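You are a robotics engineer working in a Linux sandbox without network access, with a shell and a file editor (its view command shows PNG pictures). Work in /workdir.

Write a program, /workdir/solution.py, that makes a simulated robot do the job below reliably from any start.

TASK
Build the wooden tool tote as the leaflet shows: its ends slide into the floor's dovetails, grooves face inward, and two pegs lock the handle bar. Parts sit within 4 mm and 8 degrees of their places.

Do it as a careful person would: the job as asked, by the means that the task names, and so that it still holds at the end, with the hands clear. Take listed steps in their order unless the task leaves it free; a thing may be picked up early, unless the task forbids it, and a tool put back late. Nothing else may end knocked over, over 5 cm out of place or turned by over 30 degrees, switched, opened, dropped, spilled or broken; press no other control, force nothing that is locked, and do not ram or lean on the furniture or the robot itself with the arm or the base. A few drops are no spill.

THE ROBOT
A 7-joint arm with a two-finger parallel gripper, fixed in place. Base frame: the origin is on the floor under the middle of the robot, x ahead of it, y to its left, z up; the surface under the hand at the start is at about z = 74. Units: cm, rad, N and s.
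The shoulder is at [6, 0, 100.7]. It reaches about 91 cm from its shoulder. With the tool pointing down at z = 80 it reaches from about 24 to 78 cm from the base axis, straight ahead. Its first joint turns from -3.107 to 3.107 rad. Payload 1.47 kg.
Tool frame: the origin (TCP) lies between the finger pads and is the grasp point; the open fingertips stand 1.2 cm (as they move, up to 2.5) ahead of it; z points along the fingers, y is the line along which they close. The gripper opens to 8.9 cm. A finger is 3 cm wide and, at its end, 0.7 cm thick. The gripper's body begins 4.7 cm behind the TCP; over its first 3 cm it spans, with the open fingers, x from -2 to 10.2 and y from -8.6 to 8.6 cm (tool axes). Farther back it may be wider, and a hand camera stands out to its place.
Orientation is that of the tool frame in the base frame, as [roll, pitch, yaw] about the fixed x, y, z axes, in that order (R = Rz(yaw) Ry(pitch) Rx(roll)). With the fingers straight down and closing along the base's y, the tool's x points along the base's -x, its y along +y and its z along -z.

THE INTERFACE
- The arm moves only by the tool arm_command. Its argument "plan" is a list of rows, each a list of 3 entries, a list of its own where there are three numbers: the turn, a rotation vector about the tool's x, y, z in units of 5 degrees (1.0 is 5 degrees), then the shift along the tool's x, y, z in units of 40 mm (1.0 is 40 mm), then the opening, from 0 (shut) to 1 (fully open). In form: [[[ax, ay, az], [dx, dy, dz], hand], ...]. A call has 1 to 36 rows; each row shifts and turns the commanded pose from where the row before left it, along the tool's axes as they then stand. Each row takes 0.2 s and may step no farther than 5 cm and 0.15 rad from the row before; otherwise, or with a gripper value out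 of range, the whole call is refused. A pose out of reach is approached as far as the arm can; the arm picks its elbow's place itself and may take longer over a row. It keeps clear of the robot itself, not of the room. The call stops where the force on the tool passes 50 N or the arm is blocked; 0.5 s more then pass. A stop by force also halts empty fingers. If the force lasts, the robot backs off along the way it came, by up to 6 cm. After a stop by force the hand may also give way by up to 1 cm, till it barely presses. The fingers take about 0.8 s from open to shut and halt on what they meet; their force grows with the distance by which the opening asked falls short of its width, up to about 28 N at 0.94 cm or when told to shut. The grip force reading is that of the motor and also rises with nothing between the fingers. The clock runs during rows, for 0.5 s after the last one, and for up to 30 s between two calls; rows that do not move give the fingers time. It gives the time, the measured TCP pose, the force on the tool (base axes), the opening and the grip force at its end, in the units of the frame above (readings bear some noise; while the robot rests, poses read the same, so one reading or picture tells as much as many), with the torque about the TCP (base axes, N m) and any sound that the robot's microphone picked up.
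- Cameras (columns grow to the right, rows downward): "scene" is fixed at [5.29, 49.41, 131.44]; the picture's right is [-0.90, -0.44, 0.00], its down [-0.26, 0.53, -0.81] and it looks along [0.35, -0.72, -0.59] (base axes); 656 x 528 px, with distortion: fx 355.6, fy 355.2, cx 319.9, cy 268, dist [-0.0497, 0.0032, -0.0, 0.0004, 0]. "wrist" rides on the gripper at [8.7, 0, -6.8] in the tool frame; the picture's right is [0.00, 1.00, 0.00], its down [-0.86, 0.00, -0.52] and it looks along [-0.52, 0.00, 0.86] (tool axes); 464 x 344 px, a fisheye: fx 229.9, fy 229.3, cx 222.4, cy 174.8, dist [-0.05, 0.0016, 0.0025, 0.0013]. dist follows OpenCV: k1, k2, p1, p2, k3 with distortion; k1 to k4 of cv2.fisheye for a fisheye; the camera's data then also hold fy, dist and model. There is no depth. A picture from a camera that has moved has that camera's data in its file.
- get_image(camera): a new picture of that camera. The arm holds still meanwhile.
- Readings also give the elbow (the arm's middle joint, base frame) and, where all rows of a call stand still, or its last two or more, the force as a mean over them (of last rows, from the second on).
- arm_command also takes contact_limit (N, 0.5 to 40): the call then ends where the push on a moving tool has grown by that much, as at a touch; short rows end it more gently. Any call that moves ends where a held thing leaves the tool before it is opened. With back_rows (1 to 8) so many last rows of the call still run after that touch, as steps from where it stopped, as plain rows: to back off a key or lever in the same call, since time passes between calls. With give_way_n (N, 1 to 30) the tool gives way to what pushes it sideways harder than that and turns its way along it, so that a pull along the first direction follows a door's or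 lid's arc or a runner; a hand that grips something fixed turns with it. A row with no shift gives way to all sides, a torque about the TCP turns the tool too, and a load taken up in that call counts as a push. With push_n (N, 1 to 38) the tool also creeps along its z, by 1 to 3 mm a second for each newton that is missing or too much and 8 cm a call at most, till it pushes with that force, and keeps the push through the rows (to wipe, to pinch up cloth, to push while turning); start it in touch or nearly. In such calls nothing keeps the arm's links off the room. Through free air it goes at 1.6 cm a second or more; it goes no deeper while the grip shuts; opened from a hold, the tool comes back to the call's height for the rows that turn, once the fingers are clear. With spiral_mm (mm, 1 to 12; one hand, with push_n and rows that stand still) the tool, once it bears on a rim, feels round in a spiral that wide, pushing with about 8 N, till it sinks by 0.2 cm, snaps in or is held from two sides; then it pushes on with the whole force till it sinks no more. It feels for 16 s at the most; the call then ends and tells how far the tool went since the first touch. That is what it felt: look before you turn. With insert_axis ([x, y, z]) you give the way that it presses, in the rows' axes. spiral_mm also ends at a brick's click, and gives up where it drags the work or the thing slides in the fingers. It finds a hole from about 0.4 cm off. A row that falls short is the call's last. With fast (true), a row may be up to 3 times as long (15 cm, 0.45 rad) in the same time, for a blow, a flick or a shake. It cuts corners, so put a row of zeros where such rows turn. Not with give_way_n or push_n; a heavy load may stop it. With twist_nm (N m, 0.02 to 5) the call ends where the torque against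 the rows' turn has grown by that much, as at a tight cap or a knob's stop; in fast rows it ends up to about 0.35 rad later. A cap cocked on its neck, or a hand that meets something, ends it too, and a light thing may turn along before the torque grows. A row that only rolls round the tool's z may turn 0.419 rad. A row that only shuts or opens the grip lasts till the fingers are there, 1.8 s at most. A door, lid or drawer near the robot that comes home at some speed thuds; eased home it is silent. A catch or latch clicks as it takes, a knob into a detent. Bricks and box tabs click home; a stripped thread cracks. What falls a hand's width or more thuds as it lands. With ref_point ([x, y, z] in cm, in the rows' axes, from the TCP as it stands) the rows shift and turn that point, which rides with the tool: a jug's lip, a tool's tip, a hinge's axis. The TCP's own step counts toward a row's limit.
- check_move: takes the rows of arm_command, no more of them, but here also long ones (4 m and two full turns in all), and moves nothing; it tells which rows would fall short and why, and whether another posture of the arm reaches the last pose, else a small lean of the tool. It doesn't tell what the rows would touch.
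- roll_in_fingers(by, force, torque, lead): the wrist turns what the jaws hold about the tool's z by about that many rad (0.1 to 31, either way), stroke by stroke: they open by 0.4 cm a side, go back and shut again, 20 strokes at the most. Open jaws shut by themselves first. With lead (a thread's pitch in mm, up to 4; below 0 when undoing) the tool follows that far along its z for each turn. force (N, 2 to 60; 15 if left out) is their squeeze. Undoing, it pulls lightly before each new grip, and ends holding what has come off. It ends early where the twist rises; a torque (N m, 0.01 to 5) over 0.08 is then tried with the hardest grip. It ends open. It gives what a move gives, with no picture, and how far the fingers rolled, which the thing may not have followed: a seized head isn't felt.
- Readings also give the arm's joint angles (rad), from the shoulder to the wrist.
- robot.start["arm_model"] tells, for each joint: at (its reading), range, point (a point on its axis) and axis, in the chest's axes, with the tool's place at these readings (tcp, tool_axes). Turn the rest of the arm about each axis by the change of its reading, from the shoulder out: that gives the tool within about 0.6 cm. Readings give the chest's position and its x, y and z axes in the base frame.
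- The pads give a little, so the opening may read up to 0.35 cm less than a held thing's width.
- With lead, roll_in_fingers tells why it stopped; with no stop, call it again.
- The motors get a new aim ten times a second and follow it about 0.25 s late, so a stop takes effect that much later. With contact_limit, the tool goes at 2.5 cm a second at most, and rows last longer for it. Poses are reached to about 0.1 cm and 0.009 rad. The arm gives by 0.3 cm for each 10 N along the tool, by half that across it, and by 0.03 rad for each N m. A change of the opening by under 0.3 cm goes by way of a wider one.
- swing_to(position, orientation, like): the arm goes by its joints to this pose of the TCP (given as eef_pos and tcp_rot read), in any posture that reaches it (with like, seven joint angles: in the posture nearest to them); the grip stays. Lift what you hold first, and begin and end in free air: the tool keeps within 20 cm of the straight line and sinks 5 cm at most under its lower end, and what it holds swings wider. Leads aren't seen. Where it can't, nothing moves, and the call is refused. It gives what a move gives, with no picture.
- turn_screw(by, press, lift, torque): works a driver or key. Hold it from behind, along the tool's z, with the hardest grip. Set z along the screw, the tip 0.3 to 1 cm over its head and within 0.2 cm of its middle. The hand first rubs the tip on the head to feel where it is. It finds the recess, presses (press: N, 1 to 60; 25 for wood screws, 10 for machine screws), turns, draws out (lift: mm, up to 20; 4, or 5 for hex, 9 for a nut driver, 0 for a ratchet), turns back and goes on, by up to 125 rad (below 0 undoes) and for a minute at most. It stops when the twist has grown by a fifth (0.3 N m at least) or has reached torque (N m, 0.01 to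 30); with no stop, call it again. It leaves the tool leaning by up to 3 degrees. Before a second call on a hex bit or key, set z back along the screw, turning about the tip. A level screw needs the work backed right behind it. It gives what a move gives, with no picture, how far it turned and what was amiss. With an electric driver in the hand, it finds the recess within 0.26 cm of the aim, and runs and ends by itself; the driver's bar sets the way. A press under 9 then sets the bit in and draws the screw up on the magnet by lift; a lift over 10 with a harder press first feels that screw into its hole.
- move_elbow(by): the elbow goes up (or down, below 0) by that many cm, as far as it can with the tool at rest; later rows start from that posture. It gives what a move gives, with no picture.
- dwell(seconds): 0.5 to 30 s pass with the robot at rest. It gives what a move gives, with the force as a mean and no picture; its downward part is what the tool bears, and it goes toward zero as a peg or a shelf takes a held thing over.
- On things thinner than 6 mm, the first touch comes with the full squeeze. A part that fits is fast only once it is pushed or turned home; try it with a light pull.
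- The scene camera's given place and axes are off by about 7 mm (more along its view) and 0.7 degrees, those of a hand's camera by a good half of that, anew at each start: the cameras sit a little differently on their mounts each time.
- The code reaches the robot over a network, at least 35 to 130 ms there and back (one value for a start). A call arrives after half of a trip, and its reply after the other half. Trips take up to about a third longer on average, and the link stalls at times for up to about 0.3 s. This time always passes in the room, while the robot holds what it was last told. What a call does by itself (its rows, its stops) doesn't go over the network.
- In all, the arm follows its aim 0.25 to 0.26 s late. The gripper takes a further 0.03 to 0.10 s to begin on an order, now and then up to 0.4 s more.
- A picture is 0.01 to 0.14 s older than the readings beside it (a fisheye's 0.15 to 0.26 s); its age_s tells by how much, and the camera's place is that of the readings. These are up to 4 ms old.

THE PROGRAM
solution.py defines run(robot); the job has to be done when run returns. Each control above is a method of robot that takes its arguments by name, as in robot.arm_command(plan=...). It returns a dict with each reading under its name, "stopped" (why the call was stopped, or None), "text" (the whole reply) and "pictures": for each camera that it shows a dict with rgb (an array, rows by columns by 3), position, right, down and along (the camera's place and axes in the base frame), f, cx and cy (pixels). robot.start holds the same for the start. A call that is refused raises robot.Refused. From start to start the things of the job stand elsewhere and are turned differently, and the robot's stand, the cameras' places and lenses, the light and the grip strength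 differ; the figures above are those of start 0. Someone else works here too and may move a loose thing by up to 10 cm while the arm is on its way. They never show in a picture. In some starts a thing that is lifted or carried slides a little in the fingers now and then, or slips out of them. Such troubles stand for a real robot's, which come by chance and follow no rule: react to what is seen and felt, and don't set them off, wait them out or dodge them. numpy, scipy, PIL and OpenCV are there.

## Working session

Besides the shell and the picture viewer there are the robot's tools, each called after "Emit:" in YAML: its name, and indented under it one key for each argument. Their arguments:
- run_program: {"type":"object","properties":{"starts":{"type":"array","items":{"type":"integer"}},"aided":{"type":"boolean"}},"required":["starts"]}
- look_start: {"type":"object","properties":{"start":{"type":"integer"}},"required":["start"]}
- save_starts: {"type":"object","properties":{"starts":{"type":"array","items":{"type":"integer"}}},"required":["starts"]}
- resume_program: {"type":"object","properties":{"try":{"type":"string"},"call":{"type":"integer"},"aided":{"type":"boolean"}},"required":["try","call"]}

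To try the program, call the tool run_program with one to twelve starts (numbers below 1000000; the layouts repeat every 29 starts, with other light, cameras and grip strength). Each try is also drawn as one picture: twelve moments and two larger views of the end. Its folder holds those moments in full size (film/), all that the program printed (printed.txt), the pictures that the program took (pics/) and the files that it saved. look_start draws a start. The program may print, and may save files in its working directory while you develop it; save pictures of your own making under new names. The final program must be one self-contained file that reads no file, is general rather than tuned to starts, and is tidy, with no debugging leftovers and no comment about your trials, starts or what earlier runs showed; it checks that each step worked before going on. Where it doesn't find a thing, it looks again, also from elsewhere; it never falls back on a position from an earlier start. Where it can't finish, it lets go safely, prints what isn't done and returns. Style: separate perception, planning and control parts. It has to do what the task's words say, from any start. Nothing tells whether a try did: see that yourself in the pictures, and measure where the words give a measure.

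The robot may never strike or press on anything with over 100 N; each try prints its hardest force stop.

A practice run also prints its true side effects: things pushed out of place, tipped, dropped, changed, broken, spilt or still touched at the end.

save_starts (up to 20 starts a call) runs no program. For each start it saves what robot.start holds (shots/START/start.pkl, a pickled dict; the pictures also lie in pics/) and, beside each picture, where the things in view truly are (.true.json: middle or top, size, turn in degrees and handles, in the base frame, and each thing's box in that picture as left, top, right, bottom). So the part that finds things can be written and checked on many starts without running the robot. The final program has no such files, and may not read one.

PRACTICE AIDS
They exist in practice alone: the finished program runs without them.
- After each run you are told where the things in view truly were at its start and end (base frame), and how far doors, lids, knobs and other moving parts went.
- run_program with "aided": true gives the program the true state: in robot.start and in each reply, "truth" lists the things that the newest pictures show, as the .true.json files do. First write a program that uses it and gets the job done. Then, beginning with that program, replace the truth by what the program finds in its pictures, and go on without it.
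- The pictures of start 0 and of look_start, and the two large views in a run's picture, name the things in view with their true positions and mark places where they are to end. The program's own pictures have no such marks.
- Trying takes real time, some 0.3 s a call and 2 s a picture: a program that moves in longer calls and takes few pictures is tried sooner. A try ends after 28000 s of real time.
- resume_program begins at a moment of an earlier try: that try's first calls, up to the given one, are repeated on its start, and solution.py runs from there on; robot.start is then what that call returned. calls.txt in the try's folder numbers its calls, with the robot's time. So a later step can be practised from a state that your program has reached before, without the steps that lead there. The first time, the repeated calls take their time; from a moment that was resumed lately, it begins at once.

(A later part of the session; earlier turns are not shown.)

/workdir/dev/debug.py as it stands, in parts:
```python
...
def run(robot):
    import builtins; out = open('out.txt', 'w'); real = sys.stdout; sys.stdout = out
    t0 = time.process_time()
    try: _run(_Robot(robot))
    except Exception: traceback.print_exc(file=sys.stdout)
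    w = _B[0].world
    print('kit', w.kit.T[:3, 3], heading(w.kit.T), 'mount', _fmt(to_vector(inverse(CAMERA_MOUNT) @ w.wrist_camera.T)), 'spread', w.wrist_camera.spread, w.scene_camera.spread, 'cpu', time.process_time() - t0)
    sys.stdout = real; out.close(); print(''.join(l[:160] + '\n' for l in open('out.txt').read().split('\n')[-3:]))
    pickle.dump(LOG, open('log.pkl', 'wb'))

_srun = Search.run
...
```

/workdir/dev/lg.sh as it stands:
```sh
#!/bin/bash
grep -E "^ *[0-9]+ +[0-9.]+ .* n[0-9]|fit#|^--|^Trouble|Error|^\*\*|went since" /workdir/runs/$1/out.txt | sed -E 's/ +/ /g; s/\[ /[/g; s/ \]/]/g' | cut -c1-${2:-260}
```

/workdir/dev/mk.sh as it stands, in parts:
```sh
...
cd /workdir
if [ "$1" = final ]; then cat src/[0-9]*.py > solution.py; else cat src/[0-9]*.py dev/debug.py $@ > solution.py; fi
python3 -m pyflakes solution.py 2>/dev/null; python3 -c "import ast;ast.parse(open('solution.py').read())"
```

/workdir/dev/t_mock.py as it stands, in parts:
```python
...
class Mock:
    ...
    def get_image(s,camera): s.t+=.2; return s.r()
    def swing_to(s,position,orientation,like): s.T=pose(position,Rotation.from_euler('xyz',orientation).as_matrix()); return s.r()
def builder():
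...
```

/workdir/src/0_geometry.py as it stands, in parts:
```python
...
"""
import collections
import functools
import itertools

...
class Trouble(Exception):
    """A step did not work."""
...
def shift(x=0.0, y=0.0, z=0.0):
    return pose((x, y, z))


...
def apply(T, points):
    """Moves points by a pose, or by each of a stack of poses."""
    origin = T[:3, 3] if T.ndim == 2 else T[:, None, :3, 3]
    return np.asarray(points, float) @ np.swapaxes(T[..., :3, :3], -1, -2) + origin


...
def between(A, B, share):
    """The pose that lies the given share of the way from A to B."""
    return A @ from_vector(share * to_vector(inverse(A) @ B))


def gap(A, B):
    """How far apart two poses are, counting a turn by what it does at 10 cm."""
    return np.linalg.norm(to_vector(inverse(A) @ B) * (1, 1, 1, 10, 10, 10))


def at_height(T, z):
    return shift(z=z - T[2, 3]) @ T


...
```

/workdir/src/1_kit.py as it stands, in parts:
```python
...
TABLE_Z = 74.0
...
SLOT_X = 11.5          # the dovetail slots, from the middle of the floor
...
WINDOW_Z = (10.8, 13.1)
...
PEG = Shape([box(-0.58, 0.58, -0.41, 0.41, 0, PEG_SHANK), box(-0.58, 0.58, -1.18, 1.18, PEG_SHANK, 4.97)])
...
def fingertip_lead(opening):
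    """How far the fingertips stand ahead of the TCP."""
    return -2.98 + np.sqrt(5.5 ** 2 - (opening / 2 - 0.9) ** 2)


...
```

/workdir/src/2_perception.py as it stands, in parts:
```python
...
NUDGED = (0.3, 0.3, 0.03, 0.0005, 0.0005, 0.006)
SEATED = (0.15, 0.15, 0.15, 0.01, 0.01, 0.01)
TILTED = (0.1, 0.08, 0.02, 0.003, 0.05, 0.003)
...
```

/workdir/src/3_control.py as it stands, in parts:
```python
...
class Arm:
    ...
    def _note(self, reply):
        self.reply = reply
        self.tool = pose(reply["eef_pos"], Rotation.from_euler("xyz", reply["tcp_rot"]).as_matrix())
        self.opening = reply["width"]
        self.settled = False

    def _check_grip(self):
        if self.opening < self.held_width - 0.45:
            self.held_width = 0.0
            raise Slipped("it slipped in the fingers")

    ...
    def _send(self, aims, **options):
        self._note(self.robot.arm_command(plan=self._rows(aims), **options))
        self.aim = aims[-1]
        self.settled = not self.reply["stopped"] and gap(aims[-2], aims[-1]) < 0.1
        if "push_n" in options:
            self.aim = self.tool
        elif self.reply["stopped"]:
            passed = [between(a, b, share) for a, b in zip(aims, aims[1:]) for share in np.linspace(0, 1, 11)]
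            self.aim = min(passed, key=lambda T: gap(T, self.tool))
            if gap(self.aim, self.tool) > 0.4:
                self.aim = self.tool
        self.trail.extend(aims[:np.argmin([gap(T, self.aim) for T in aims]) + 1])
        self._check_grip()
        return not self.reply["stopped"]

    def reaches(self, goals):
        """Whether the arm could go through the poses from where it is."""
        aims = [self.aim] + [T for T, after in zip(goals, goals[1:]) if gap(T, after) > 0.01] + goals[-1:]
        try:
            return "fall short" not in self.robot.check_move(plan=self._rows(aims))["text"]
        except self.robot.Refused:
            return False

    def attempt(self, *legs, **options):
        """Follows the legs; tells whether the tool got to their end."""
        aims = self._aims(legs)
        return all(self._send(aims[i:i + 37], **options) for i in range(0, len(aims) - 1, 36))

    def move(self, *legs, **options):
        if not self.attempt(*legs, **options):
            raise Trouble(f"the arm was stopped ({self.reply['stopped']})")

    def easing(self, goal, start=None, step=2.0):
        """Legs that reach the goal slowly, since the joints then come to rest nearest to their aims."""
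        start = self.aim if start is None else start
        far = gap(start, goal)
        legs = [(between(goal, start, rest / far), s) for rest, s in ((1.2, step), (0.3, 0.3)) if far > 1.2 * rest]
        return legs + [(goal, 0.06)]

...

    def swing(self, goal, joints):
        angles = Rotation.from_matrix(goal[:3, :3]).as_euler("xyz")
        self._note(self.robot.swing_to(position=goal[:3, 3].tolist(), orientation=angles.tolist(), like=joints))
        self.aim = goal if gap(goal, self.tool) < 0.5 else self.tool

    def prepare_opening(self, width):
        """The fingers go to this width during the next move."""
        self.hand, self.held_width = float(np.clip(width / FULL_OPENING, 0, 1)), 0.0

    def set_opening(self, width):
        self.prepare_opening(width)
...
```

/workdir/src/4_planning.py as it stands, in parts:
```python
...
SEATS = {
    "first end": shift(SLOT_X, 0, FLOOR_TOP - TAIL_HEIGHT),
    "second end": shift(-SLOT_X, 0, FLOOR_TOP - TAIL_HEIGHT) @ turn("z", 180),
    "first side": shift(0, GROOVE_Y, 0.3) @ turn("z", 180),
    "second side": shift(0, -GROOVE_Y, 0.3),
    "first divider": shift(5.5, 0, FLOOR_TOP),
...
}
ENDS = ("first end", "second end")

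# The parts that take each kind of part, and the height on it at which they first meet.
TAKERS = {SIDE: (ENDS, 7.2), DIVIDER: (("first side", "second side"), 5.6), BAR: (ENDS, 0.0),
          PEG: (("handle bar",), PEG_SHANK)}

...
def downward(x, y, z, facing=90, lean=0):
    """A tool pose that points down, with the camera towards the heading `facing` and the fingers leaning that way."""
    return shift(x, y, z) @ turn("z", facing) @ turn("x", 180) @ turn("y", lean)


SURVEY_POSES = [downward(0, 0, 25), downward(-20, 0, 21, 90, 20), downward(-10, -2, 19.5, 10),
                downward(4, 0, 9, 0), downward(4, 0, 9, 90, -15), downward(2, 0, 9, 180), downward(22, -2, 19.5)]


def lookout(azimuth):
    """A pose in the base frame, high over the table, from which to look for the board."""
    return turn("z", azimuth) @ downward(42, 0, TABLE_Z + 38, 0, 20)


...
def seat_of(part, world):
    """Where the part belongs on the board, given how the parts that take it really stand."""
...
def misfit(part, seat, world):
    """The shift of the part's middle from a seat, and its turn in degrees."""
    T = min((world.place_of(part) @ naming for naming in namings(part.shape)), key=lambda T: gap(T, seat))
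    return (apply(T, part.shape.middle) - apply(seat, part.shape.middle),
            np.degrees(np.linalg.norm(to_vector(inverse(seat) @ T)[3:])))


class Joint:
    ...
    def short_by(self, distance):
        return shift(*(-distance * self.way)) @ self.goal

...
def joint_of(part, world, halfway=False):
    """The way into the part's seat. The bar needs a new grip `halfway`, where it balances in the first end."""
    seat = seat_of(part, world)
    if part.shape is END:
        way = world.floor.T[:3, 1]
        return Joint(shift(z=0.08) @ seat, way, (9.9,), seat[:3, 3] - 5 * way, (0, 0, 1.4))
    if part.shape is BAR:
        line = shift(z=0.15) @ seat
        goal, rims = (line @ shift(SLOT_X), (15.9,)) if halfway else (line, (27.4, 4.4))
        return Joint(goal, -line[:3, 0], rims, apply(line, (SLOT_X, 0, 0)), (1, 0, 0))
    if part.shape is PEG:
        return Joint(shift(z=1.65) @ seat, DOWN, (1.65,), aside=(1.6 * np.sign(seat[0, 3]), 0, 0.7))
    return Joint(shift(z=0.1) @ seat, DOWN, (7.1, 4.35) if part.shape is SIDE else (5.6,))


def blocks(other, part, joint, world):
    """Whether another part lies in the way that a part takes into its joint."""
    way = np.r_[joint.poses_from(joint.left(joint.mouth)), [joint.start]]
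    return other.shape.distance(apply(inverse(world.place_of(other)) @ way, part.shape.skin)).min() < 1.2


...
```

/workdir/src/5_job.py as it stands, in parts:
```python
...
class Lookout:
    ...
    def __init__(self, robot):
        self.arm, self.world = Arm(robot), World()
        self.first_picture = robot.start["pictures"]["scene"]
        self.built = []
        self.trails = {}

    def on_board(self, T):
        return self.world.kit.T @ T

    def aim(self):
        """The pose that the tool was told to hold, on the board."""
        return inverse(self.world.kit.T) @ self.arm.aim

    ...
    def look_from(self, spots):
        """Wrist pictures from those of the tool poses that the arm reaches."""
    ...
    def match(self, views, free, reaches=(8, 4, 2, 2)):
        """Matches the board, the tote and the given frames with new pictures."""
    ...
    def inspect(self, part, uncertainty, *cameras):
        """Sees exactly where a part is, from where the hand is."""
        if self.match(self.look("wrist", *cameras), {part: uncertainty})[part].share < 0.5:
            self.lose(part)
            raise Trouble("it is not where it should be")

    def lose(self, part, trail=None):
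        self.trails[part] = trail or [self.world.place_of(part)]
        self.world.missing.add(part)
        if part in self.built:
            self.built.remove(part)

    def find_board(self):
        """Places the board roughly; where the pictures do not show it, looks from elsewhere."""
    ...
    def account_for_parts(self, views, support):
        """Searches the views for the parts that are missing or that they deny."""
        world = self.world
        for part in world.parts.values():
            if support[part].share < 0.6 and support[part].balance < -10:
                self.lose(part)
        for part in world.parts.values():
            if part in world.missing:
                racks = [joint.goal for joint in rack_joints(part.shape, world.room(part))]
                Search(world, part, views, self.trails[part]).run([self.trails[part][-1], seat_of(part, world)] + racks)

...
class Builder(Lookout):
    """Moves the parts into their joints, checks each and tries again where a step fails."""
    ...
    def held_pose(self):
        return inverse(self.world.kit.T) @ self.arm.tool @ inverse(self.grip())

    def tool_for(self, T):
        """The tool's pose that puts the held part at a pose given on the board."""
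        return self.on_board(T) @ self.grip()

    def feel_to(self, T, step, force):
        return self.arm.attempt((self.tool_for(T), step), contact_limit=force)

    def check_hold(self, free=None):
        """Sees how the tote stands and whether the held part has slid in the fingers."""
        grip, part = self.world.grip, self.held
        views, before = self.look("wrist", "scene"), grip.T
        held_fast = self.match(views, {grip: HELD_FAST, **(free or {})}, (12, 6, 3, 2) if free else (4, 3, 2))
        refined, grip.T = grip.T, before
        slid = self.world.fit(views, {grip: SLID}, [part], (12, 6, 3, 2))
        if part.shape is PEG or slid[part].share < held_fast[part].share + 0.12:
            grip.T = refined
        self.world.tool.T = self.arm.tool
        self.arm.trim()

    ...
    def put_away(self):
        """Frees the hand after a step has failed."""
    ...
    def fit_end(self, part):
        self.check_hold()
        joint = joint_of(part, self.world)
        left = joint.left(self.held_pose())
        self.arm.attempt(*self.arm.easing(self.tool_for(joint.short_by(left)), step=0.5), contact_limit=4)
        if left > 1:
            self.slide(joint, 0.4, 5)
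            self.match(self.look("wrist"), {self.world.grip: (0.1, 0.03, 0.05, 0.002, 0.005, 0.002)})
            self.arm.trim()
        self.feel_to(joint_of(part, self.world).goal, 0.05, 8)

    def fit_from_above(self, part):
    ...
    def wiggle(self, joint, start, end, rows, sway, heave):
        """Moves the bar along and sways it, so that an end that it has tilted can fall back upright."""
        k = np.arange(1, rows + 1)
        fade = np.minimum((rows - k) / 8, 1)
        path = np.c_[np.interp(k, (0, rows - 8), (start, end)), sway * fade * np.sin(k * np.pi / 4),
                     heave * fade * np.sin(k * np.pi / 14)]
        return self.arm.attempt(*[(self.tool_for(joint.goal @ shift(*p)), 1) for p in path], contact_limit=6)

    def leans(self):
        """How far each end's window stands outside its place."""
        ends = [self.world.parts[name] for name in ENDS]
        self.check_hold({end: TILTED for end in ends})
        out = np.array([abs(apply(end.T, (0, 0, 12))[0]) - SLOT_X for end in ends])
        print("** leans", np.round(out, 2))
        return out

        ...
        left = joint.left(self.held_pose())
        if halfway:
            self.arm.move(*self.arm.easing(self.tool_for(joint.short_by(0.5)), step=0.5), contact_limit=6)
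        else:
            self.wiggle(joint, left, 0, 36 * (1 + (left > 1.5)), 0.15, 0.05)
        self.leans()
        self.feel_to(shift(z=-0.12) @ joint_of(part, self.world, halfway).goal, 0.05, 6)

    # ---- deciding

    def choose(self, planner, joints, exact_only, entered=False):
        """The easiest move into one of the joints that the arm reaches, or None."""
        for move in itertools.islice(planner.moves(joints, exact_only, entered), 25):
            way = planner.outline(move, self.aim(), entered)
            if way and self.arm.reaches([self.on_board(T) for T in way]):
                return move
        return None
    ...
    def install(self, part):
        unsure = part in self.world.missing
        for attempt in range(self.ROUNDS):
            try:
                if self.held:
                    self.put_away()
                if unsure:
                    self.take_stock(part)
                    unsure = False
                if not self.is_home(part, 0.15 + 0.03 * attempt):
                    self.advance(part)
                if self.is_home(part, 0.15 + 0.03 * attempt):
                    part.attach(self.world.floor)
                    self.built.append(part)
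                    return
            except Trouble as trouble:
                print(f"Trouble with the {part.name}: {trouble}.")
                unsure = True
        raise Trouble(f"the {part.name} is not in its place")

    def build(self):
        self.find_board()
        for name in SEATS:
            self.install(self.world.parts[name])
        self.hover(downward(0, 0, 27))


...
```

View /workdir/dev/sheet.png

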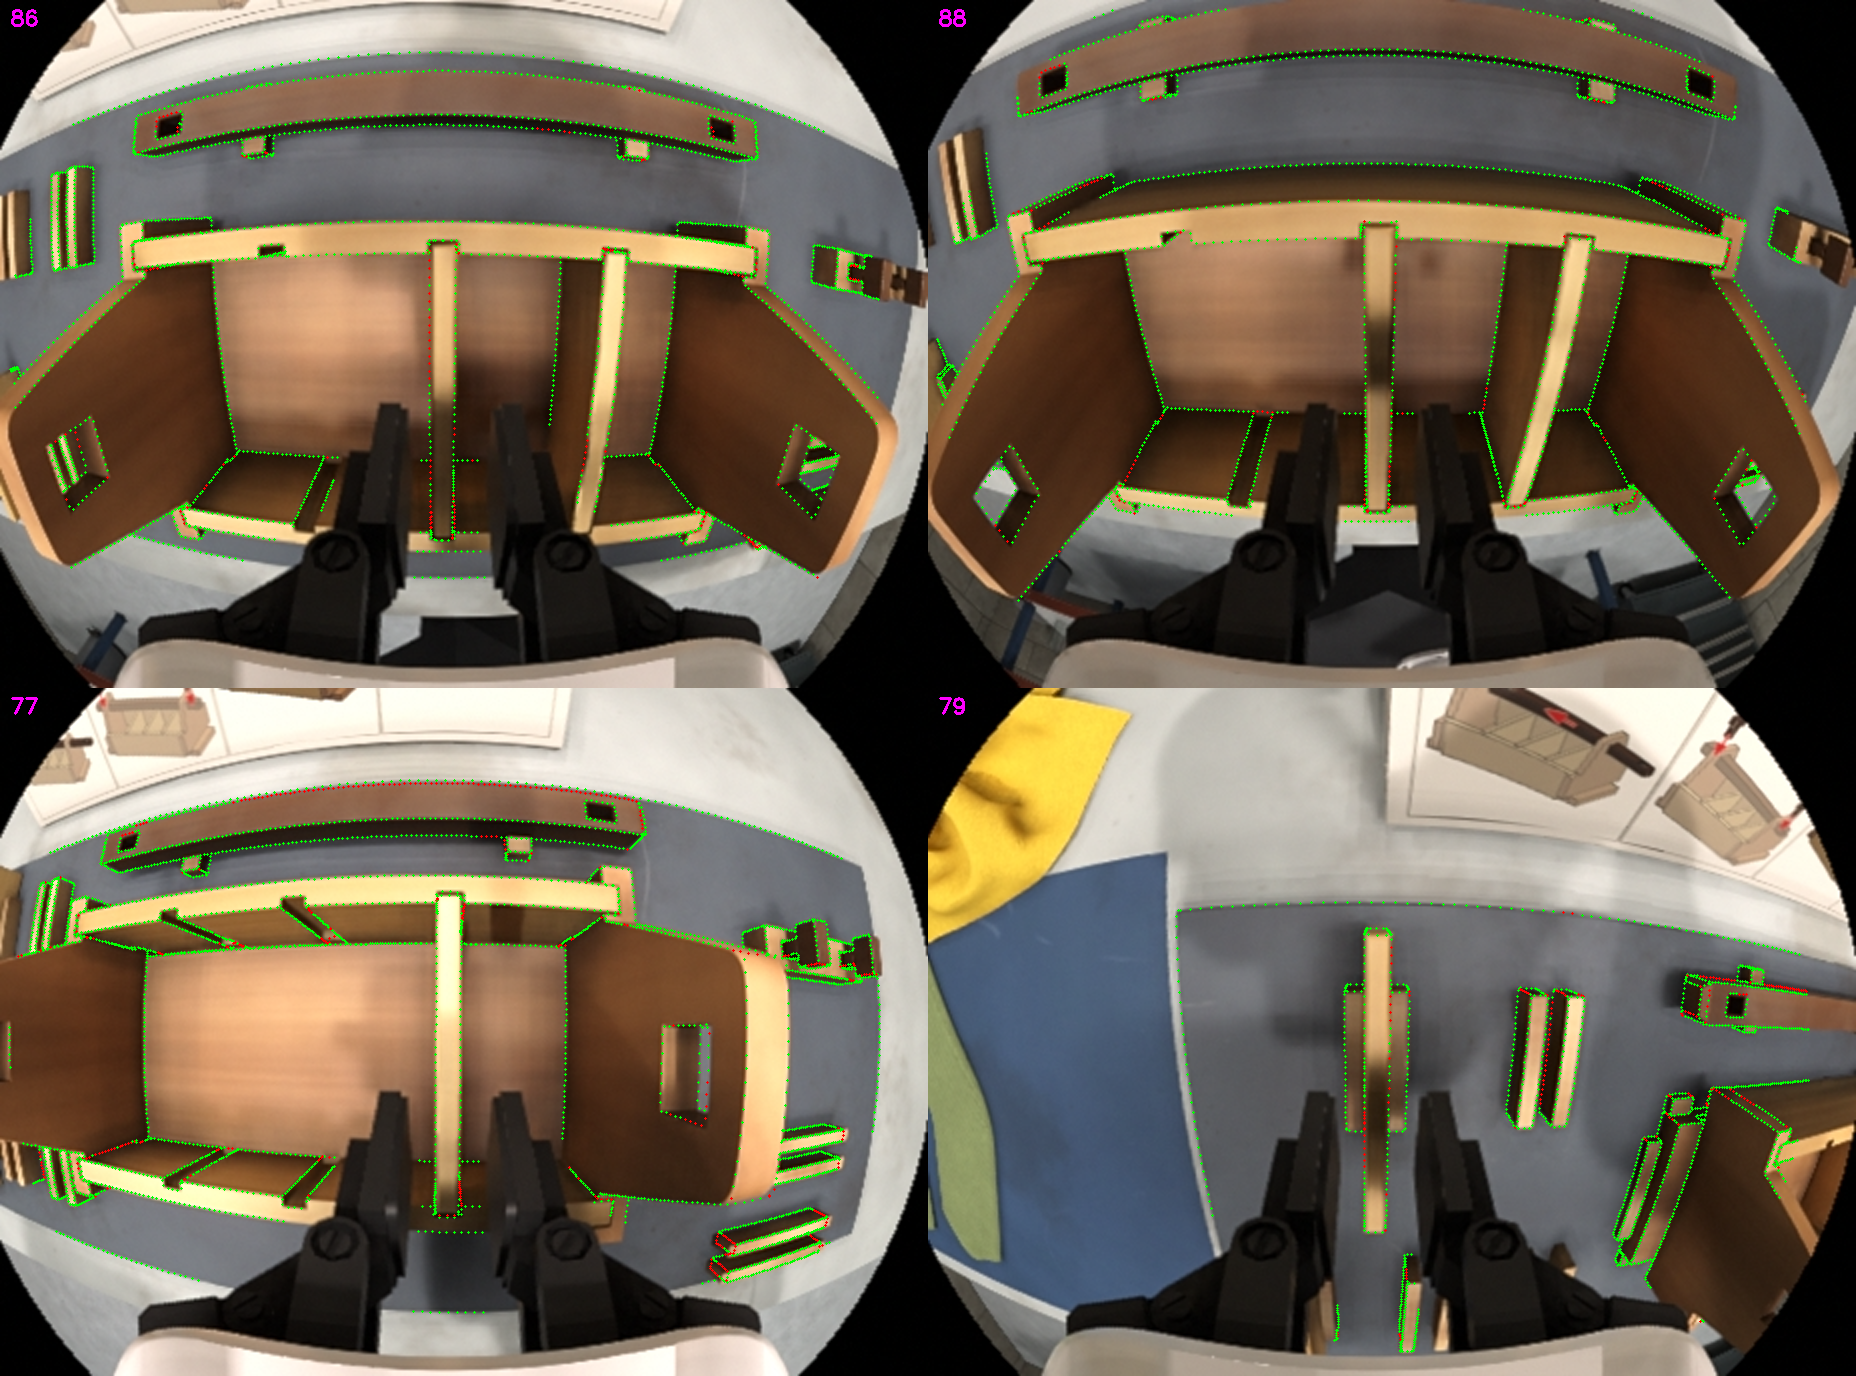

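```bash
cd /workdir; python3 - <<'EOF'
p='src/2_perception.py'; s=open(p).read()
s=s.replace("SEATED = (0.15, 0.15, 0.15, 0.01, 0.01, 0.01)","SEATED = (0.15, 0.15, 0.02, 0.005, 0.01, 0.01)")
open(p,'w').write(s)

p='src/3_control.py'; s=open(p).read()
a=s.index("        self.aim = aims[-1]\n        self.settled"); b=s.index("    def reaches")
s=s[:a]+'''        arrived = not self.reply["stopped"] and gap(aims[-1], self.tool) < 1.5
        self.aim, self.settled = aims[-1], arrived and gap(aims[-2], aims[-1]) < 0.1
        if "push_n" in options:
            self.aim = self.tool
        elif not arrived:
            passed = [between(a, b, share) for a, b in zip(aims, aims[1:]) for share in np.linspace(0, 1, 11)]
            self.aim = min(passed, key=lambda T: gap(T, self.tool))
            if gap(self.aim, self.tool) > 0.4:
                self.aim = self.tool
        self.trail.extend(aims[:np.argmin([gap(T, self.aim) for T in aims]) + 1])
        self._check_grip()
        return arrived

'''+s[b:]
s=s.replace('''            raise Trouble(f"the arm was stopped ({self.reply['stopped']})")''','''            raise Trouble(f"the arm was stopped ({self.reply['stopped'] or 'out of reach'})")''')
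a=s.index("    def swing"); b=s.index("    def prepare_opening")
s=s[:a]+'''    def swing(self, goal, joints):
        """Goes to a pose in a posture like the given one, or else straight there."""
        angles = Rotation.from_matrix(goal[:3, :3]).as_euler("xyz")
        try:
            self._note(self.robot.swing_to(position=goal[:3, 3].tolist(), orientation=angles.tolist(), like=joints))
            self.aim = goal if gap(goal, self.tool) < 0.5 else self.tool
        except self.robot.Refused:
            self.attempt((goal, 3))

'''+s[b:]
open(p,'w').write(s)

p='src/4_planning.py'; s=open(p).read()
s=s.replace('''def blocks(other''','''def press_pose(seat):
    """Where the shut fingertips touch a peg that is home, clear of the end beside it."""
    x, y, z = apply(seat, (0, 0, PEG.high[2] + fingertip_lead(0)))
    return downward(x + 0.3 * np.sign(x), y, z)


def blocks(other''')
s=s.replace('''ENDS = ("first end", "second end")
''','''ENDS = ("first end", "second end")

# The ends slide easily in their dovetails, so they are looked over once more before the bar goes in.
STEPS = (*list(SEATS)[:7], *ENDS, *list(SEATS)[7:])
''')
s=s.replace('''def lookout(azimuth)''','''REVIEW_POSES = [downward(9, -5, 22, 135, 20), downward(-9, -5, 22, 45, 20), downward(0, -3, 25, 90, 10)]


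def lookout(azimuth)''').replace("downward(22, -2, 19.5)]\n\n\nREVIEW","downward(22, -2, 19.5)]\nREVIEW")
open(p,'w').write(s)

p='src/5_job.py'; s=open(p).read()
s=s.replace('''        if part in self.built:
            self.built.remove(part)

''','''
''',1)
s=s.replace('''            if support[part].share < 0.6 and support[part].balance < -10:''','''            if part not in self.built and support[part].share < 0.6 and support[part].balance < -10:''')
s=s.replace('''        self.built = []
        self.trails''','''        self.built = set()
        self.trails''')
s=s.replace('''    def check_hold(self, free=None):''','''    def ease_home(self, T, way):
        """Takes the held part the last bit to a pose, and makes up for what the arm lags along a direction."""
        self.feel_to(T, 0.05, 8)
        short = (T[:3, 3] - self.held_pose()[:3, 3]) @ way
        if 0.05 < abs(short) < 0.4:
            self.arm.attempt((self.on_board(shift(*(short * way)) @ self.aim()), 0.05), contact_limit=8)

    def check_hold(self, free=None):''')
s=s.replace('''        self.feel_to(joint_of(part, self.world).goal, 0.05, 8)
''','''        self.ease_home(joint_of(part, self.world).goal, joint.way)
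''')
a=s.index("    def leans(self)"); b=s.index("    # ---- deciding")
s=s[:a]+'''    def ends_upright(self):
        """Whether both ends' windows stand over their slots."""
        ends = [self.world.parts[name] for name in ENDS]
        self.check_hold({end: TILTED for end in ends})
        print("** leans", [round(abs(apply(end.T, (0, 0, WINDOW_Z[1]))[0]) - SLOT_X, 2) for end in ends])
        return all(abs(abs(apply(end.T, (0, 0, WINDOW_Z[1]))[0]) - SLOT_X) < 0.35 for end in ends)

    def enter_window(self, part, halfway):
        """Works the bar's tip into the next window. A miss hardly pushes back, but it tilts the ends."""
        for sway in (0.25, 0.35, 0.45):
            joint = joint_of(part, self.world, halfway)
            rim = joint.rims[-1]
            self.arm.move(*self.arm.easing(self.tool_for(joint.short_by(rim + 0.8)), step=0.5), contact_limit=6)
            self.ends_upright()
            joint = joint_of(part, self.world, halfway)
            self.feel_to(joint.short_by(rim - 0.1), 0.1, 4)
            if self.wiggle(joint, rim - 0.1, rim - 1.0, 36, sway, sway / 2) and self.ends_upright():
                return
        raise Trouble("it does not go into the window")

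    def fit_bar(self, part, halfway):
        joint = joint_of(part, self.world, halfway)
        if joint.left(self.held_pose()) > joint.rims[-1] - 0.5:
            self.enter_window(part, halfway)
            joint = joint_of(part, self.world, halfway)
        left = joint.left(self.held_pose())
        if left > 4:
            self.arm.move((self.tool_for(joint.short_by(1)), 0.5), contact_limit=6)
            left = 1
        if not (self.wiggle(joint, left, 0, 72 if left > 1.5 else 24, 0.15, 0.05) and self.ends_upright()):
            raise Trouble("it drags the ends along")
        self.ease_home(shift(z=-0.08) @ joint_of(part, self.world, halfway).goal, joint.way)

    def press_peg(self, part):
        """Presses a peg down with the fingertips, which also tells whether it is home."""
        arm, home = self.arm, self.on_board(press_pose(seat_of(part, self.world)))
        above = shift(z=3) @ home
        arm.prepare_opening(0)
        arm.move(*[(above, 1)] * 4)
        for force in (8, 18):
            arm.attempt((shift(z=-0.7) @ home, 0.15), contact_limit=force)
            proud = arm.tool[2, 3] - home[2, 3]
            if proud < 0.25:
                break
        arm.prepare_opening(3)
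        arm.move(*[(above, 1)] * 3)
        print("** proud", round(proud, 2))
        if proud < -0.5:
            self.lose(part)
            raise Trouble("it is not in its hole")
        return proud if proud > 0.25 else 0.0

'''+s[b:]
s=s.replace('''        if part.shape is PEG:
            part.T = seat_of(part, world)
        self.inspect(part, SEATED, "scene")
''','''        proud = self.press_peg(part) if part.shape is PEG else 0.0
        part.T = at_height(part.T, seat_of(part, world)[2, 3] + proud)
        self.inspect(part, SEATED, "scene")
''')
s=s.replace('''        unsure = part in self.world.missing
        for attempt''','''        unsure = part in self.world.missing
        self.built.discard(part)
        for attempt''').replace("self.built.append(part)","self.built.add(part)")
a=s.index("    def build(self)")
s=s[:a]+'''    def review(self):
        """Looks the tote over and returns the parts that are not in their places."""
        world = self.world
        views = self.look_from(REVIEW_POSES)
        support = self.match(views, {part: SEATED for part in self.built})
        faults = []
        for name, part in world.parts.items():
            off, angle = misfit(part, world.floor.T @ SEATS[name], world)
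            print("** review", name, np.round(off, 2), round(angle, 1), np.round(support[part], 2))
            if part not in self.built or support[part].share < 0.4 or np.linalg.norm(off) > 0.4 or angle > 8:
                faults.append(name)
        return faults

    def free_hand(self):
        """Lets go safely of whatever is held, and rises."""
        for _ in range(2):
            if self.held:
                with contextlib.suppress(Trouble):
                    self.put_away()
        self.arm.attempt((at_height(self.arm.aim, max(self.arm.aim[2, 3], TABLE_Z + 26)), 2))

    def build(self):
        """Returns the names of the parts that are not in their places at the end."""
        try:
            self.find_board()
            for name in STEPS:
                self.install(self.world.parts[name])
            return self.review()
        except Trouble as trouble:
            print(f"Giving up: {trouble}.")
            self.free_hand()
            return [name for name, part in self.world.parts.items() if part not in self.built]


def run(robot):
    faults = Builder(robot).build()
    print(f"Not done: {', '.join(faults)}." if faults else "The tote is built.")
'''
open(p,'w').write(s)
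p='src/0_geometry.py'; s=open(p).read()
s=s.replace("import collections\n","import collections\nimport contextlib\n")
open(p,'w').write(s)
p='dev/debug.py'; s=open(p).read()
s=s.replace("print(''.join(l[:160] + '\\n' for l in open('out.txt').read().split('\\n')[-3:]))","print(''.join(l[:130] + '\\n' for l in open('out.txt').read().split('\\n') if l.startswith(('Trouble', 'Giving', 'Not done', 'The tote', '** search')) or 'Error' in l))")
open(p,'w').write(s)
EOF
dev/mk.sh; cd dev; python3 t_mock.py | tail -32
```

```text
** leans [np.float64(-0.0), np.float64(-0.0)]
** leans [np.float64(-0.0), np.float64(-0.0)]
294 handle bar exact entered w2.0 (3.5 0.0 14.0 f180 t0,0) -> (-8.0 0.0 14.2 f180 t-0,0) 0.3s
** leans [np.float64(-0.0), np.float64(-0.0)]
** leans [np.float64(-0.0), np.float64(-0.0)]
** leans [np.float64(-0.0), np.float64(-0.0)]
339 first peg exact  w1.2 (25.0 6.0 6.5 f90 t0,0) -> (12.8 -0.0 18.1 f90 t0,0) 0.2s
** proud -0.7
Trouble with the first peg: it is not in its hole.
382 first peg exact  w1.2 (20.7 9.0 5.1 f11 t38,21) -> (12.8 -1.0 18.8 f90 t0,-15) 0.2s
** proud -0.7
Trouble with the first peg: it is not in its hole.
428 first peg exact  w1.2 (20.7 9.0 5.1 f11 t38,21) -> (12.8 -1.0 18.8 f90 t0,-15) 0.3s
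** proud -0.7
Trouble with the first peg: it is not in its hole.
474 first peg exact  w1.2 (20.7 9.0 5.1 f11 t38,21) -> (12.8 -1.0 18.8 f90 t0,-15) 0.3s
** proud -0.7
Trouble with the first peg: it is not in its hole.
520 first peg exact  w1.2 (20.7 9.0 5.1 f11 t38,21) -> (12.8 -1.0 18.8 f90 t0,-15) 0.2s
** proud -0.7
Trouble with the first peg: it is not in its hole.
566 first peg exact  w1.2 (20.7 9.0 5.1 f11 t38,21) -> (12.8 -1.0 18.8 f90 t0,-15) 0.2s
** proud -0.7
Trouble with the first peg: it is not in its hole.
612 first peg exact  w1.2 (20.7 9.0 5.1 f11 t38,21) -> (12.8 -1.0 18.8 f90 t0,-15) 0.2s
** proud -0.7
Trouble with the first peg: it is not in its hole.
658 first peg exact  w1.2 (20.7 9.0 5.1 f11 t38,21) -> (12.8 -1.0 18.8 f90 t0,-15) 0.2s
** proud -0.7
Trouble with the first peg: it is not in its hole.
Giving up: the first peg is not in its place.
695.6000000000173 363
```

Emit:
run_program:
  starts: [2,4,12,16]

```text
start 2: the program ran to its end; ended at 484 s after 228 calls; force stops 0; side effects: none; picture: runs/018_start2/film.png
truly, at the start (base frame, cm): tote end middle [19.4, 47.7, 82.4], turned -45.0 degrees; tote side middle [48.8, 10.6, 78.8], turned -45.0 degrees; oak peg middle [60.5, 25.1, 78.1], turned -45.0 degrees; tote end middle [14.6, 52.5, 82.4], turned 135.0 degrees; tote side middle [53.2, 15.0, 78.8], turned 135.0 degrees; oak peg middle [64.7, 20.9, 78.1], turned -45.0 degrees; tote divider middle [9.9, 57.3, 78.0], turned -45.0 degrees; tote divider middle [28.6, 60.5, 78.0], turned -45.0 degrees; tote divider middle [23.3, 65.8, 78.0], turned -45.0 degrees; oak handle bar middle [46.9, 46.9, 77.4], turned -45.0 degrees; tote floor middle [38.5, 38.5, 76.1], turned -45.0 degrees; tote board middle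 [38.5, 38.5, 75.8], turned -45.0 degrees; tote leaflet middle [53.9, 65.9, 87.3], turned -55.0 degrees
truly, at the end (base frame, cm): tote end middle [46.8, 30.5, 83.4], turned -45.0 degrees; tote side middle [34.6, 34.7, 79.1], turned -45.0 degrees; oak peg middle [47.7, 29.6, 88.2], turned -45.0 degrees; tote end middle [30.5, 46.8, 83.4], turned 135.0 degrees; tote side middle [42.6, 42.7, 79.1], turned 135.0 degrees; oak peg middle [29.5, 47.7, 88.2], turned -49.0 degrees; tote divider middle [34.7, 42.5, 79.8], turned -45.0 degrees; tote divider middle [42.5, 34.8, 79.8], turned -45.0 degrees; tote divider middle [38.6, 38.6, 79.8], turned -45.0 degrees; oak handle bar middle [38.6, 38.6, 87.9], turned -45.0 degrees; tote floor middle [38.6, 38.6, 76.1], turned -45.0 degrees; tote board middle [38.5, 38.5, 75.8], turned -45.0 degrees; tote leaflet middle [53.9, 65.9, 87.3], turned -55.0 degrees
The tote is built.

start 4: the program ran to its end; ended at 702 s after 346 calls; force stops 0; side effects: none; picture: runs/018_start4/film.png
truly, at the start (base frame, cm): tote end middle [15.9, 58.3, 82.4], turned -45.0 degrees; tote side middle [45.3, 21.2, 78.8], turned -45.0 degrees; oak peg middle [56.9, 35.7, 78.1], turned -45.0 degrees; tote end middle [11.1, 63.1, 82.4], turned 135.0 degrees; tote side middle [49.6, 25.6, 78.8], turned 135.0 degrees; oak peg middle [61.2, 31.5, 78.1], turned -45.0 degrees; tote divider middle [6.4, 67.9, 78.0], turned -45.0 degrees; tote divider middle [25.1, 71.1, 78.0], turned -45.0 degrees; tote divider middle [19.8, 76.4, 78.0], turned -45.0 degrees; oak handle bar middle [43.3, 57.5, 77.4], turned -45.0 degrees; tote floor middle [35.0, 49.1, 76.1], turned -45.0 degrees; tote board middle [35.0, 49.1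, 75.8], turned -45.0 degrees
truly, at the end (base frame, cm): tote end middle [43.2, 41.1, 83.4], turned -45.0 degrees; tote side middle [31.1, 45.2, 79.1], turned -45.0 degrees; oak peg middle [44.2, 40.2, 88.2], turned -45.0 degrees; tote end middle [26.9, 57.4, 83.4], turned 135.0 degrees; tote side middle [39.1, 53.3, 79.1], turned 135.0 degrees; oak peg middle [61.2, 31.4, 78.1], turned -45.0 degrees; tote divider middle [31.2, 53.1, 79.8], turned -45.0 degrees; tote divider middle [39.0, 45.3, 79.8], turned -45.0 degrees; tote divider middle [35.1, 49.2, 79.8], turned -45.0 degrees; oak handle bar middle [35.0, 49.3, 87.9], turned -45.0 degrees; tote leaflet middle [57.7, 65.9, 87.3], turned -42.0 degrees; tote floor middle [35.0, 49.2, 76.1], turned -45.0 degrees; tote board middle [35.0, 49.1, 75.8], turned -45.0 degrees
Trouble with the third divider: it is not where it should be.
** search#100 third divider True mid [-5.475 -0.004  4.635] up [-0. -0.  1.] head 0 s0.97 b163  11s
Giving up: the second peg is not in its place.
Not done: second peg.

start 12: the program ran to its end; ended at 569 s after 249 calls; force stops 0; side effects: none; picture: runs/018_start12/film.png
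truly, at the start (base frame, cm): tote end middle [8.8, 51.3, 82.4], turned -45.0 degrees; tote side middle [38.2, 14.1, 78.8], turned -45.0 degrees; oak peg middle [49.9, 28.6, 78.1], turned -45.0 degrees; tote end middle [4.0, 56.1, 82.4], turned 135.0 degrees; tote side middle [42.6, 18.5, 78.8], turned 135.0 degrees; oak peg middle [54.1, 24.4, 78.1], turned -45.0 degrees; tote divider middle [-0.7, 60.8, 78.0], turned -45.0 degrees; tote divider middle [18.0, 64.0, 78.0], turned -45.0 degrees; tote divider middle [12.7, 69.3, 78.0], turned -45.0 degrees; oak handle bar middle [17.9, 33.3, 76.2], turned -29.0 degrees
truly, at the end (base frame, cm): tote end middle [36.2, 34.0, 83.4], turned -45.0 degrees; tote side middle [24.0, 38.2, 79.1], turned -45.0 degrees; oak peg middle [37.3, 33.1, 88.2], turned -46.0 degrees; tote end middle [19.9, 50.2, 83.4], turned 135.0 degrees; tote side middle [32.0, 46.2, 79.1], turned 135.0 degrees; oak peg middle [18.9, 51.1, 88.2], turned -45.0 degrees; tote divider middle [24.1, 46.1, 79.8], turned -45.0 degrees; tote divider middle [31.9, 38.3, 79.8], turned -45.0 degrees; tote divider middle [28.0, 42.2, 79.8], turned -45.0 degrees; oak handle bar middle [28.1, 42.1, 87.9], turned -44.0 degrees; tote floor middle [28.0, 42.1, 76.1], turned -45.0 degrees; tote board middle [27.9, 42.1, 75.8], turned -45.0 degrees; tote leaflet middle [51.3, 60.3, 87.3], turned -44.0 degrees
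** search#21 handle bar True mid [ -0.893 -13.343   1.   ] up [-0.  0.  1.] head -164 s0.97 b690  29s
The tote is built.

start 16: the program ran to its end; ended at 429 s after 197 calls; force stops 0; side effects: none; picture: runs/018_start16/film.png
truly, at the start (base frame, cm): tote end middle [37.5, 25.0, 82.4], turned -90.0 degrees; tote side middle [32.0, -22.0, 78.8], turned -90.0 degrees; oak peg middle [50.5, -20.0, 78.1], turned -90.0 degrees; tote end middle [37.5, 31.8, 82.4], turned 90.0 degrees; tote side middle [38.2, -22.0, 78.8], turned 90.0 degrees; oak peg middle [50.5, -26.0, 78.1], turned -90.0 degrees; tote divider middle [37.5, 38.5, 78.0], turned -90.0 degrees; tote divider middle [53.0, 27.5, 78.0], turned -90.0 degrees; tote divider middle [53.0, 35.0, 78.0], turned -90.0 degrees; oak handle bar middle [59.3, -5.6, 76.2], turned 90.0 degrees; tote floor middle [44.5, 5.0, 76.1], turned -90.0 degrees; tote board middle [44.5, 5.0, 75.8], turned -90.0 degrees
truly, at the end (base frame, cm): tote end middle [44.5, -6.5, 83.4], turned -90.0 degrees; tote side middle [38.9, 5.1, 79.1], turned -90.0 degrees; oak peg middle [50.5, -20.0, 78.1], turned -90.0 degrees; tote end middle [44.6, 16.5, 83.4], turned 89.0 degrees; tote side middle [50.2, 5.0, 79.1], turned 90.0 degrees; oak peg middle [50.5, -26.0, 78.1], turned -90.0 degrees; tote divider middle [44.5, 10.6, 79.8], turned -91.0 degrees; tote divider middle [44.5, -0.4, 79.8], turned -91.0 degrees; tote divider middle [44.6, 5.1, 79.8], turned -91.0 degrees; oak handle bar middle [59.3, -5.6, 76.2], turned 90.0 degrees; tote floor middle [44.5, 5.0, 76.1], turned -90.0 degrees; tote board middle [44.5, 5.0, 75.8], turned -90.0 degrees; tote leaflet middle [72.8, 4.0, 87.3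], turned -93.0 degrees
** search#21 handle bar True mid [10.626 14.804  1.   ] up [ 0. -0.  1.] head -180 s0.95 b368  27s
Trouble with the handle bar: there is no way to grip the handle bar.
Trouble with the handle bar: there is no way to grip the handle bar.
Trouble with the handle bar: there is no way to grip the handle bar.
Trouble with the handle bar: there is no way to grip the handle bar.
Trouble with the handle bar: there is no way to grip the handle bar.
Trouble with the handle bar: there is no way to grip the handle bar.
Trouble with the handle bar: there is no way to grip the handle bar.
Trouble with the handle bar: there is no way to grip the handle bar.
Giving up: the handle bar is not in its place.
Not done: handle bar, first peg, second peg.
```

```bash
cd /workdir; dev/lg.sh 018_start4 210 | sed -n '/choose second peg/,$p' | head -40; echo; grep -h "^\*\* \(review\|proud\|leans\)" runs/018_start{2,12}/out.txt | sed 's/np.float64//g'| tr '\n' ';' ; echo; grep -h "^\*\* choose" runs/018_start16/out.txt | tail -4; dev/lg.sh 018_start4 210 | grep -B12 -A3 "^Trouble with the third" | cut -c1-200
```

```text
** choose second peg exact None checks 4 1.7s
** choose second peg stow w1.2 (31.0 6.0 5.3 f90 t-0,-0) -> (31.0 6.0 5.4 f90 t-0,0) checks 1 0.3s
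219 474.4 hover<pick n12 at [31.14 6.01 9.22] e[0.15 -0.02 -0.09 | -4 2 -6] F [-0. 0.3 -0.2] M [-0.05 -0.02 0.01] w 2.46 
 fit#145 inspect kit[-0.01 0.02 0.02 | 0 -0 -0] second peg [0.08 -0.02 -0.00 | 0 0 2] s0.89 b26 floor s0.87 fit s0.85
221 477.8 pick<stow n13 at [31.07 5.96 5.23] e[0.03 -0.04 -0.08 | 1 -5 3] F [-0.8 -1.1 0.9] M [-0.01 0.01 0.] w 2.46 co=5 
222 478.8 set_opening<grip n1 at [31.06 5.96 5.34] e[0.01 -0.04 0.03 | 1 -5 3] F [0.4 -0.2 -0.2] M [-0. 0.03 -0.03] w 1.19 
223 481.5 carry<stow n10 at [31.07 5.98 8.8] e[0.02 -0.03 -0.01 | 1 -5 3] F [-0.2 0.6 -0.6] M [-0.01 -0.02 0.01] w 1.19 co=8 
224 484.3 carry<stow n11 at [31.03 5.92 8.19] e[0.03 -0.04 -0.05 | 0 -5 6] F [0.6 1.5 0.] M [0.02 0.01 -0.01] w 1.19 
 fit#148 check_hold kit[0.04 -0.03 -0.04 | 0 0 0] grip[0.04 -0.00 0.03 | 0 -1 0] second peg [0.04 -0.06 2.90 | -1 -5 4] s0.54 b-5 floor s0.91 fit s0.94
227 490.0 slide<stow n23 at [30.98 6.02 5.43] e[-0.02 0.06 -0.01 | -0 -4 -3] F [-0.9 -0.5 -0.9] M [-0.01 -0.01 -0.02] w 1.19 co=4.0 
228 492.2 let_go<stow n7 at [30.97 5.93 9.45] e[-0.02 -0.03 0.01 | -0 -4 -3] F [-0.9 0.1 -0.1] M [-0.03 -0.04 -0.] w 2.53 
 fit#151 inspect kit[-0.03 0.04 0.02 | -0 -0 -2] second peg [0.06 -0.01 -0.00 | 0 0 -3] s0.90 b24 floor s0.90 fit s0.86
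** choose second peg exact None checks 4 1.9s
** choose second peg stow w1.2 (31.0 6.0 5.3 f90 t-0,-0) -> (31.0 6.0 5.4 f90 t-0,0) checks 1 0.3s
235 497.7 hover<pick n11 at [30.94 5.98 9.23] e[-0.09 -0.04 -0.08 | -1 2 0] F [0.2 0.5 0.5] M [-0.01 -0.01 -0.02] w 2.53 
 fit#153 inspect kit[-0.03 -0.05 -0.00 | 0 0 1] second peg [0.06 -0.01 -0.00 | 0 0 3] s0.91 b28 floor s0.91 fit s0.86
237 501.1 pick<stow n13 at [31.04 6.01 5.31] e[0.00 0.01 -0.01 | -1 2 -8] F [0.4 0.1 0.7] M [0.01 0.02 -0.04] w 2.53 co=5 
238 502.1 set_opening<grip n1 at [31.04 6.02 5.33] e[0.00 0.02 0.01 | -1 2 -8] F [-0.1 -0.3 -0.3] M [-0.01 0.01 0.03] w 1.19 
239 504.8 carry<stow n10 at [31.07 6. 8.85] e[0.02 -0.00 0.03 | -1 2 -8] F [-0.2 0.1 -0.7] M [-0.04 -0.03 0.02] w 1.19 co=8 
240 507.8 carry<stow n12 at [31.06 5.99 8.27] e[0.06 -0.03 0.04 | 0 2 -5] F [0.6 0.1 -0.3] M [-0. 0.01 -0.05] w 1.19 
 fit#156 check_hold kit[0.03 0.03 0.02 | 0 -0 1] grip[-0.03 -0.00 0.01 | 0 1 -0] second peg [0.04 -0.12 2.91 | -1 3 -5] s0.69 b5 floor s0.88 fit s0.93
243 512.3 slide<stow n23 at [31.01 6.02 6.77] e[0.00 -0.00 1.35 | -0 2 -5] F [-0.6 -0.6 0.1] M [-0.01 0.02 0.01] w 1.19 co=4.0 stopped in row 17: TOUCH 
244 531.5 feel_round<slide n1 at [31.11 5.82 5.31] e[0.11 -0.21 -1.47 | 30 7 6] F [-3.3 8.3 -4.4] M [0.21 0.11 -0.03] w 1.19 pu=3 sp=3.0 in=[0.0, -0.0, 1.0] {'the tool went since the first touch': [-0.1, -0.17,
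245 533.9 slide<stow n9 at [31.05 5.87 5.37] e[0.05 -0.15 -0.05 | 6 -3 1] F [-3.5 7.4 -4.4] M [0.21 0.16 -0.01] w 1.19 co=4.0 
246 536.5 let_go<stow n7 at [31.41 5.74 9.59] e[0.42 -0.28 0.17 | -8 -8 -2] F [-0.2 -1.1 0.2] M [0. -0.03 0.01] w 2.55 
 fit#159 inspect kit[0.00 0.02 -0.01 | 0 0 -0] second peg [0.09 -0.05 -0.00 | -0 0 -2] s0.82 b15 floor s0.89 fit s0.86
** choose second peg exact None checks 4 2.0s
** choose second peg stow w1.2 (31.1 6.0 5.3 f90 t-0,0) -> (31.0 6.0 5.4 f90 t-0,0) checks 1 0.4s
253 542.2 hover<pick n11 at [31.42 5.67 9.45] e[0.36 -0.30 0.13 | -9 -8 -0] F [0.2 0.4 -0.3] M [-0. 0. -0.01] w 2.55 
 fit#161 inspect kit[-0.02 -0.02 0.01 | 0 -0 -1] second peg [0.09 -0.04 -0.00 | -0 0 -4] s0.87 b18 floor s0.89 fit s0.88
255 545.6 pick<stow n13 at [31.38 5.86 5.35] e[0.31 -0.11 0.04 | -2 -5 -5] F [-0.1 0.3 -0.5] M [-0.01 0.02 -0.02] w 2.55 co=5 
256 546.8 set_opening<grip n1 at [31.12 5.91 5.36] e[0.05 -0.06 0.05 | -2 -0 -2] F [-3.5 0.1 0.5] M [0.04 0.11 0.01] w 1.20 
257 549.5 carry<stow n10 at [31.35 5.85 8.85] e[0.28 -0.12 0.04 | -2 -4 -5] F [0.1 0.8 -0.2] M [0. 0.01 0.05] w 1.20 co=8 
258 552.5 carry<stow n12 at [31.29 5.84 8.34] e[0.29 -0.10 0.08 | -0 -4 -9] F [0.1 -0.1 -0.4] M [-0.04 -0.02 -0.01] w 1.20 
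 fit#164 check_hold kit[0.03 0.00 -0.01 | 0 0 1] grip[0.06 -0.00 0.05 | 0 2 -0] second peg [0.30 -0.18 2.98 | -2 -4 -10] s0.61 b0 floor s0.90 fit s0.93
261 558.0 slide<stow n22 at [31.06 5.85 5.48] e[0.06 -0.09 0.02 | -1 -3 -1] F [-0.8 -0.7 0.7] M [-0.02 -0.01 -0.01] w 1.20 co=4.0 
262 560.1 let_go<stow n7 at [31.07 5.95 9.44] e[0.08 0.02 -0.02 | -1 -3 -1] F [0.8 -0.5 0.5] M [-0.01 0.01 0.] w 2.51 
 fit#167 inspect kit[-0.01 0.02 0.00 | 0 0 -1] second peg [0.11 -0.02 -0.00 | -0 0 5] s0.82 b19 floor s0.89 fit s0.86
** choose second peg exact None checks 4 1.7s
** choose second peg stow w1.2 (31.1 6.0 5.3 f90 t-0,-0) -> (31.0 6.0 5.4 f90 t-0,-0) checks 1 0.3s

** leans [(0.02), (-0.03)];** leans [(0.01), (-0.03)];** leans [(0.05), (-0.03)];** leans [(0.04), (-0.05)];** leans [(-0.0), (-0.01)];** leans [(-0.03), (0.0)];** proud 0.11;** proud 0.12;** review first end [0.02 0.12 0.01] 0.2 [  0.9  145.19];** review second end [-0.03  0.08 -0.01] 0.2 [  0.91 153.56];** review first side [-0.08  0.16  0.02] 0.3 [  0.95 226.75];** review second side [-0.02  0.03 -0.  ] 0.1 [  0.95 206.56];** review first divider [-0.    0.18 -0.01] 0.4 [ 0.92 78.07];** review second divider [-0.03  0.25  0.  ] 0.2 [ 0.94 93.69];** review third divider [-0.03  0.18 -0.  ] 0.2 [ 0.9  69.21];** review handle bar [0.03 0.03 0.01] 0.2 [  0.96 300.82];** review first peg [0.01 0.07 0.01] 0.2 [ 0.78 13.48];** review second peg [-0.    0.01  0.03] 0.2 [ 0.78 11.8 ];** leans [(0.0), (-0.05)];** leans [(0.02), (-0.06)];** leans [(0.06), (-0.05)];** leans [(0.06), (-0.01)];** leans [(0.04), (-0.0)];** leans [(0.03), (-0.01)];** proud 0.23;** proud 0.21;** review first end [0.04 0.13 0.01] 0.3 [  0.92 151.95];** review second end [ 0.03  0.02 -0.  ] 0.3 [  0.93 170.  ];** review first side [-0.05  0.14  0.01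] 0.3 [  0.97 223.79];** review second side [ 0.03  0.01 -0.01] 0.3 [  0.95 197.42];** review first divider [0.01 0.23 0.  ] 0.4 [ 0.95 99.48];** review second divider [-0.05  0.21 -0.  ] 0.2 [ 0.94 88.47];** review third divider [-0.02  0.01 -0.  ] 0.2 [ 0.92 76.1 ];** review handle bar [ 0.09  0.07 -0.  ] 0.6 [  0.98 392.12];** review first peg [0.21 0.21 0.01] 0.1 [0.71 7.35];** review second peg [ 0.17 -0.1   0.03] 0.2 [ 0.87 27.13];
** choose handle bar stow  None checks 0 0.0s
** choose handle bar exact  None checks 0 1.5s
** choose handle bar stow  None checks 0 0.9s
** choose handle bar stow  None checks 0 0.0s
 fit#88 inspect kit[0.03 -0.03 -0.01 | 0 -0 0] third divider [-0.01 -0.05 0.00 | 0 0 -3] s0.73 b15 floor s0.92 fit s0.97
133 280.1 pick<advance n15 at [-33.53 -10.18 5.69] e[-0.01 -0.01 -0.01 | 5 2 -4] F [-0.5 -0.5 -0.] M [0.01 0.04 0.] w 2.05 co=5 
134 281.3 set_opening<grip n1 at [-33.53 -10.18 5.7] e[-0.02 -0.00 0.00 | 5 2 -4] F [-0.3 -0.8 -0.5] M [-0.01 -0.04 0.04] w 0.80 
135 285.1 carry<advance n9 at [-33.5 -10.22 8.71] e[0.02 -0.05 0.01 | 3 2 -4] F [0.5 -0.1 -1.] M [-0.02 -0.02 -0.01] w 0.80 co=8 
136 292.8 carry<advance n36 at [-5.42 -3.22 14.03] e[0.05 -0.19 0.03 | -2 2 -2] F [0.4 0.2 -1.] M [0. -0.01 0.01] w 0.80 
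 fit#91 check_hold kit[-0.02 0.01 -0.01 | -0 -0 -0] grip[-0.01 0.01 0.00 | -0 -5 0] third divider [0.12 -0.12 6.54 | -2 3 -9] s0.67 b4 floor s0.96 fit s0.94
139 296.6 fit_from_above<advance n12 at [-5.48 -3.29 14.19] e[-0.02 -0.14 0.06 | -0 -3 -3] F [-0.5 0.8 -0.3] M [0.01 -0.01 0.03] w 0.80 co=4 
140 299.9 slide<fit_from_above n35 at [-5.47 -3.26 13.23] e[-0.00 -0.11 5.40 | -0 -3 -3] F [0.6 -0.4 -0.] M [-0.05 -0.02 0.01] w 0.80 co=4.0 stopped in row 14: TOUCH 
141 309.3 feel_round<slide n1 at [-5.48 -3.13 8.15] e[-0.02 0.01 -5.08 | 29 2 -4] F [-1.3 -0.1 0.4] M [-0.01 0. -0.02] w 0.80 pu=3 sp=3.0 in=[-0.53, -0.0, 0.85] {'the tool went since the first touch':
142 311.3 slide<fit_from_above n7 at [-5.48 -3.09 7.82] e[-0.02 0.06 -0.01 | 9 -2 5] F [-0.4 0.2 0.2] M [-0.06 -0.02 0.01] w 0.80 co=4.0 
143 313.9 let_go<advance n8 at [-5.42 -3.28 12.85] e[0.05 -0.13 0.02 | 8 -2 7] F [0.4 -0.4 -0.1] M [0. -0.01 0.02] w 2.09 
 fit#95 inspect kit[-0.02 0.00 0.02 | 0 -0 0] third divider [-0.02 0.23 0.00 | 9 0 -3] s0.50 b-25 floor s0.95 fit s0.94 LOW third divider 0.50 -25
Trouble with the third divider: it is not where it should be.
147 318.3 hover<look_from n14 at [5.49 -1.89 22.97] e[0.01 -0.11 -0.03 | 7 -1 -0] F [-0.3 0.6 0.2] M [-0.01 -0.01 0.] w 2.09 
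150 321.2 hover<look_from n11 at [-5.54 -6.91 22.95] e[-0.03 -0.12 -0.05 | 3 2 2] F [-0.3 -0.3 0.1] M [0.01 0. -0.02] w 2.09 
153 324.2 hover<look_from n11 at [-16.52 -1.84 22.99] e[-0.01 -0.06 -0.01 | -1 0 2] F [-0. -0.1 -0.4] M [0.01 0. -0.03] w 2.09 
```

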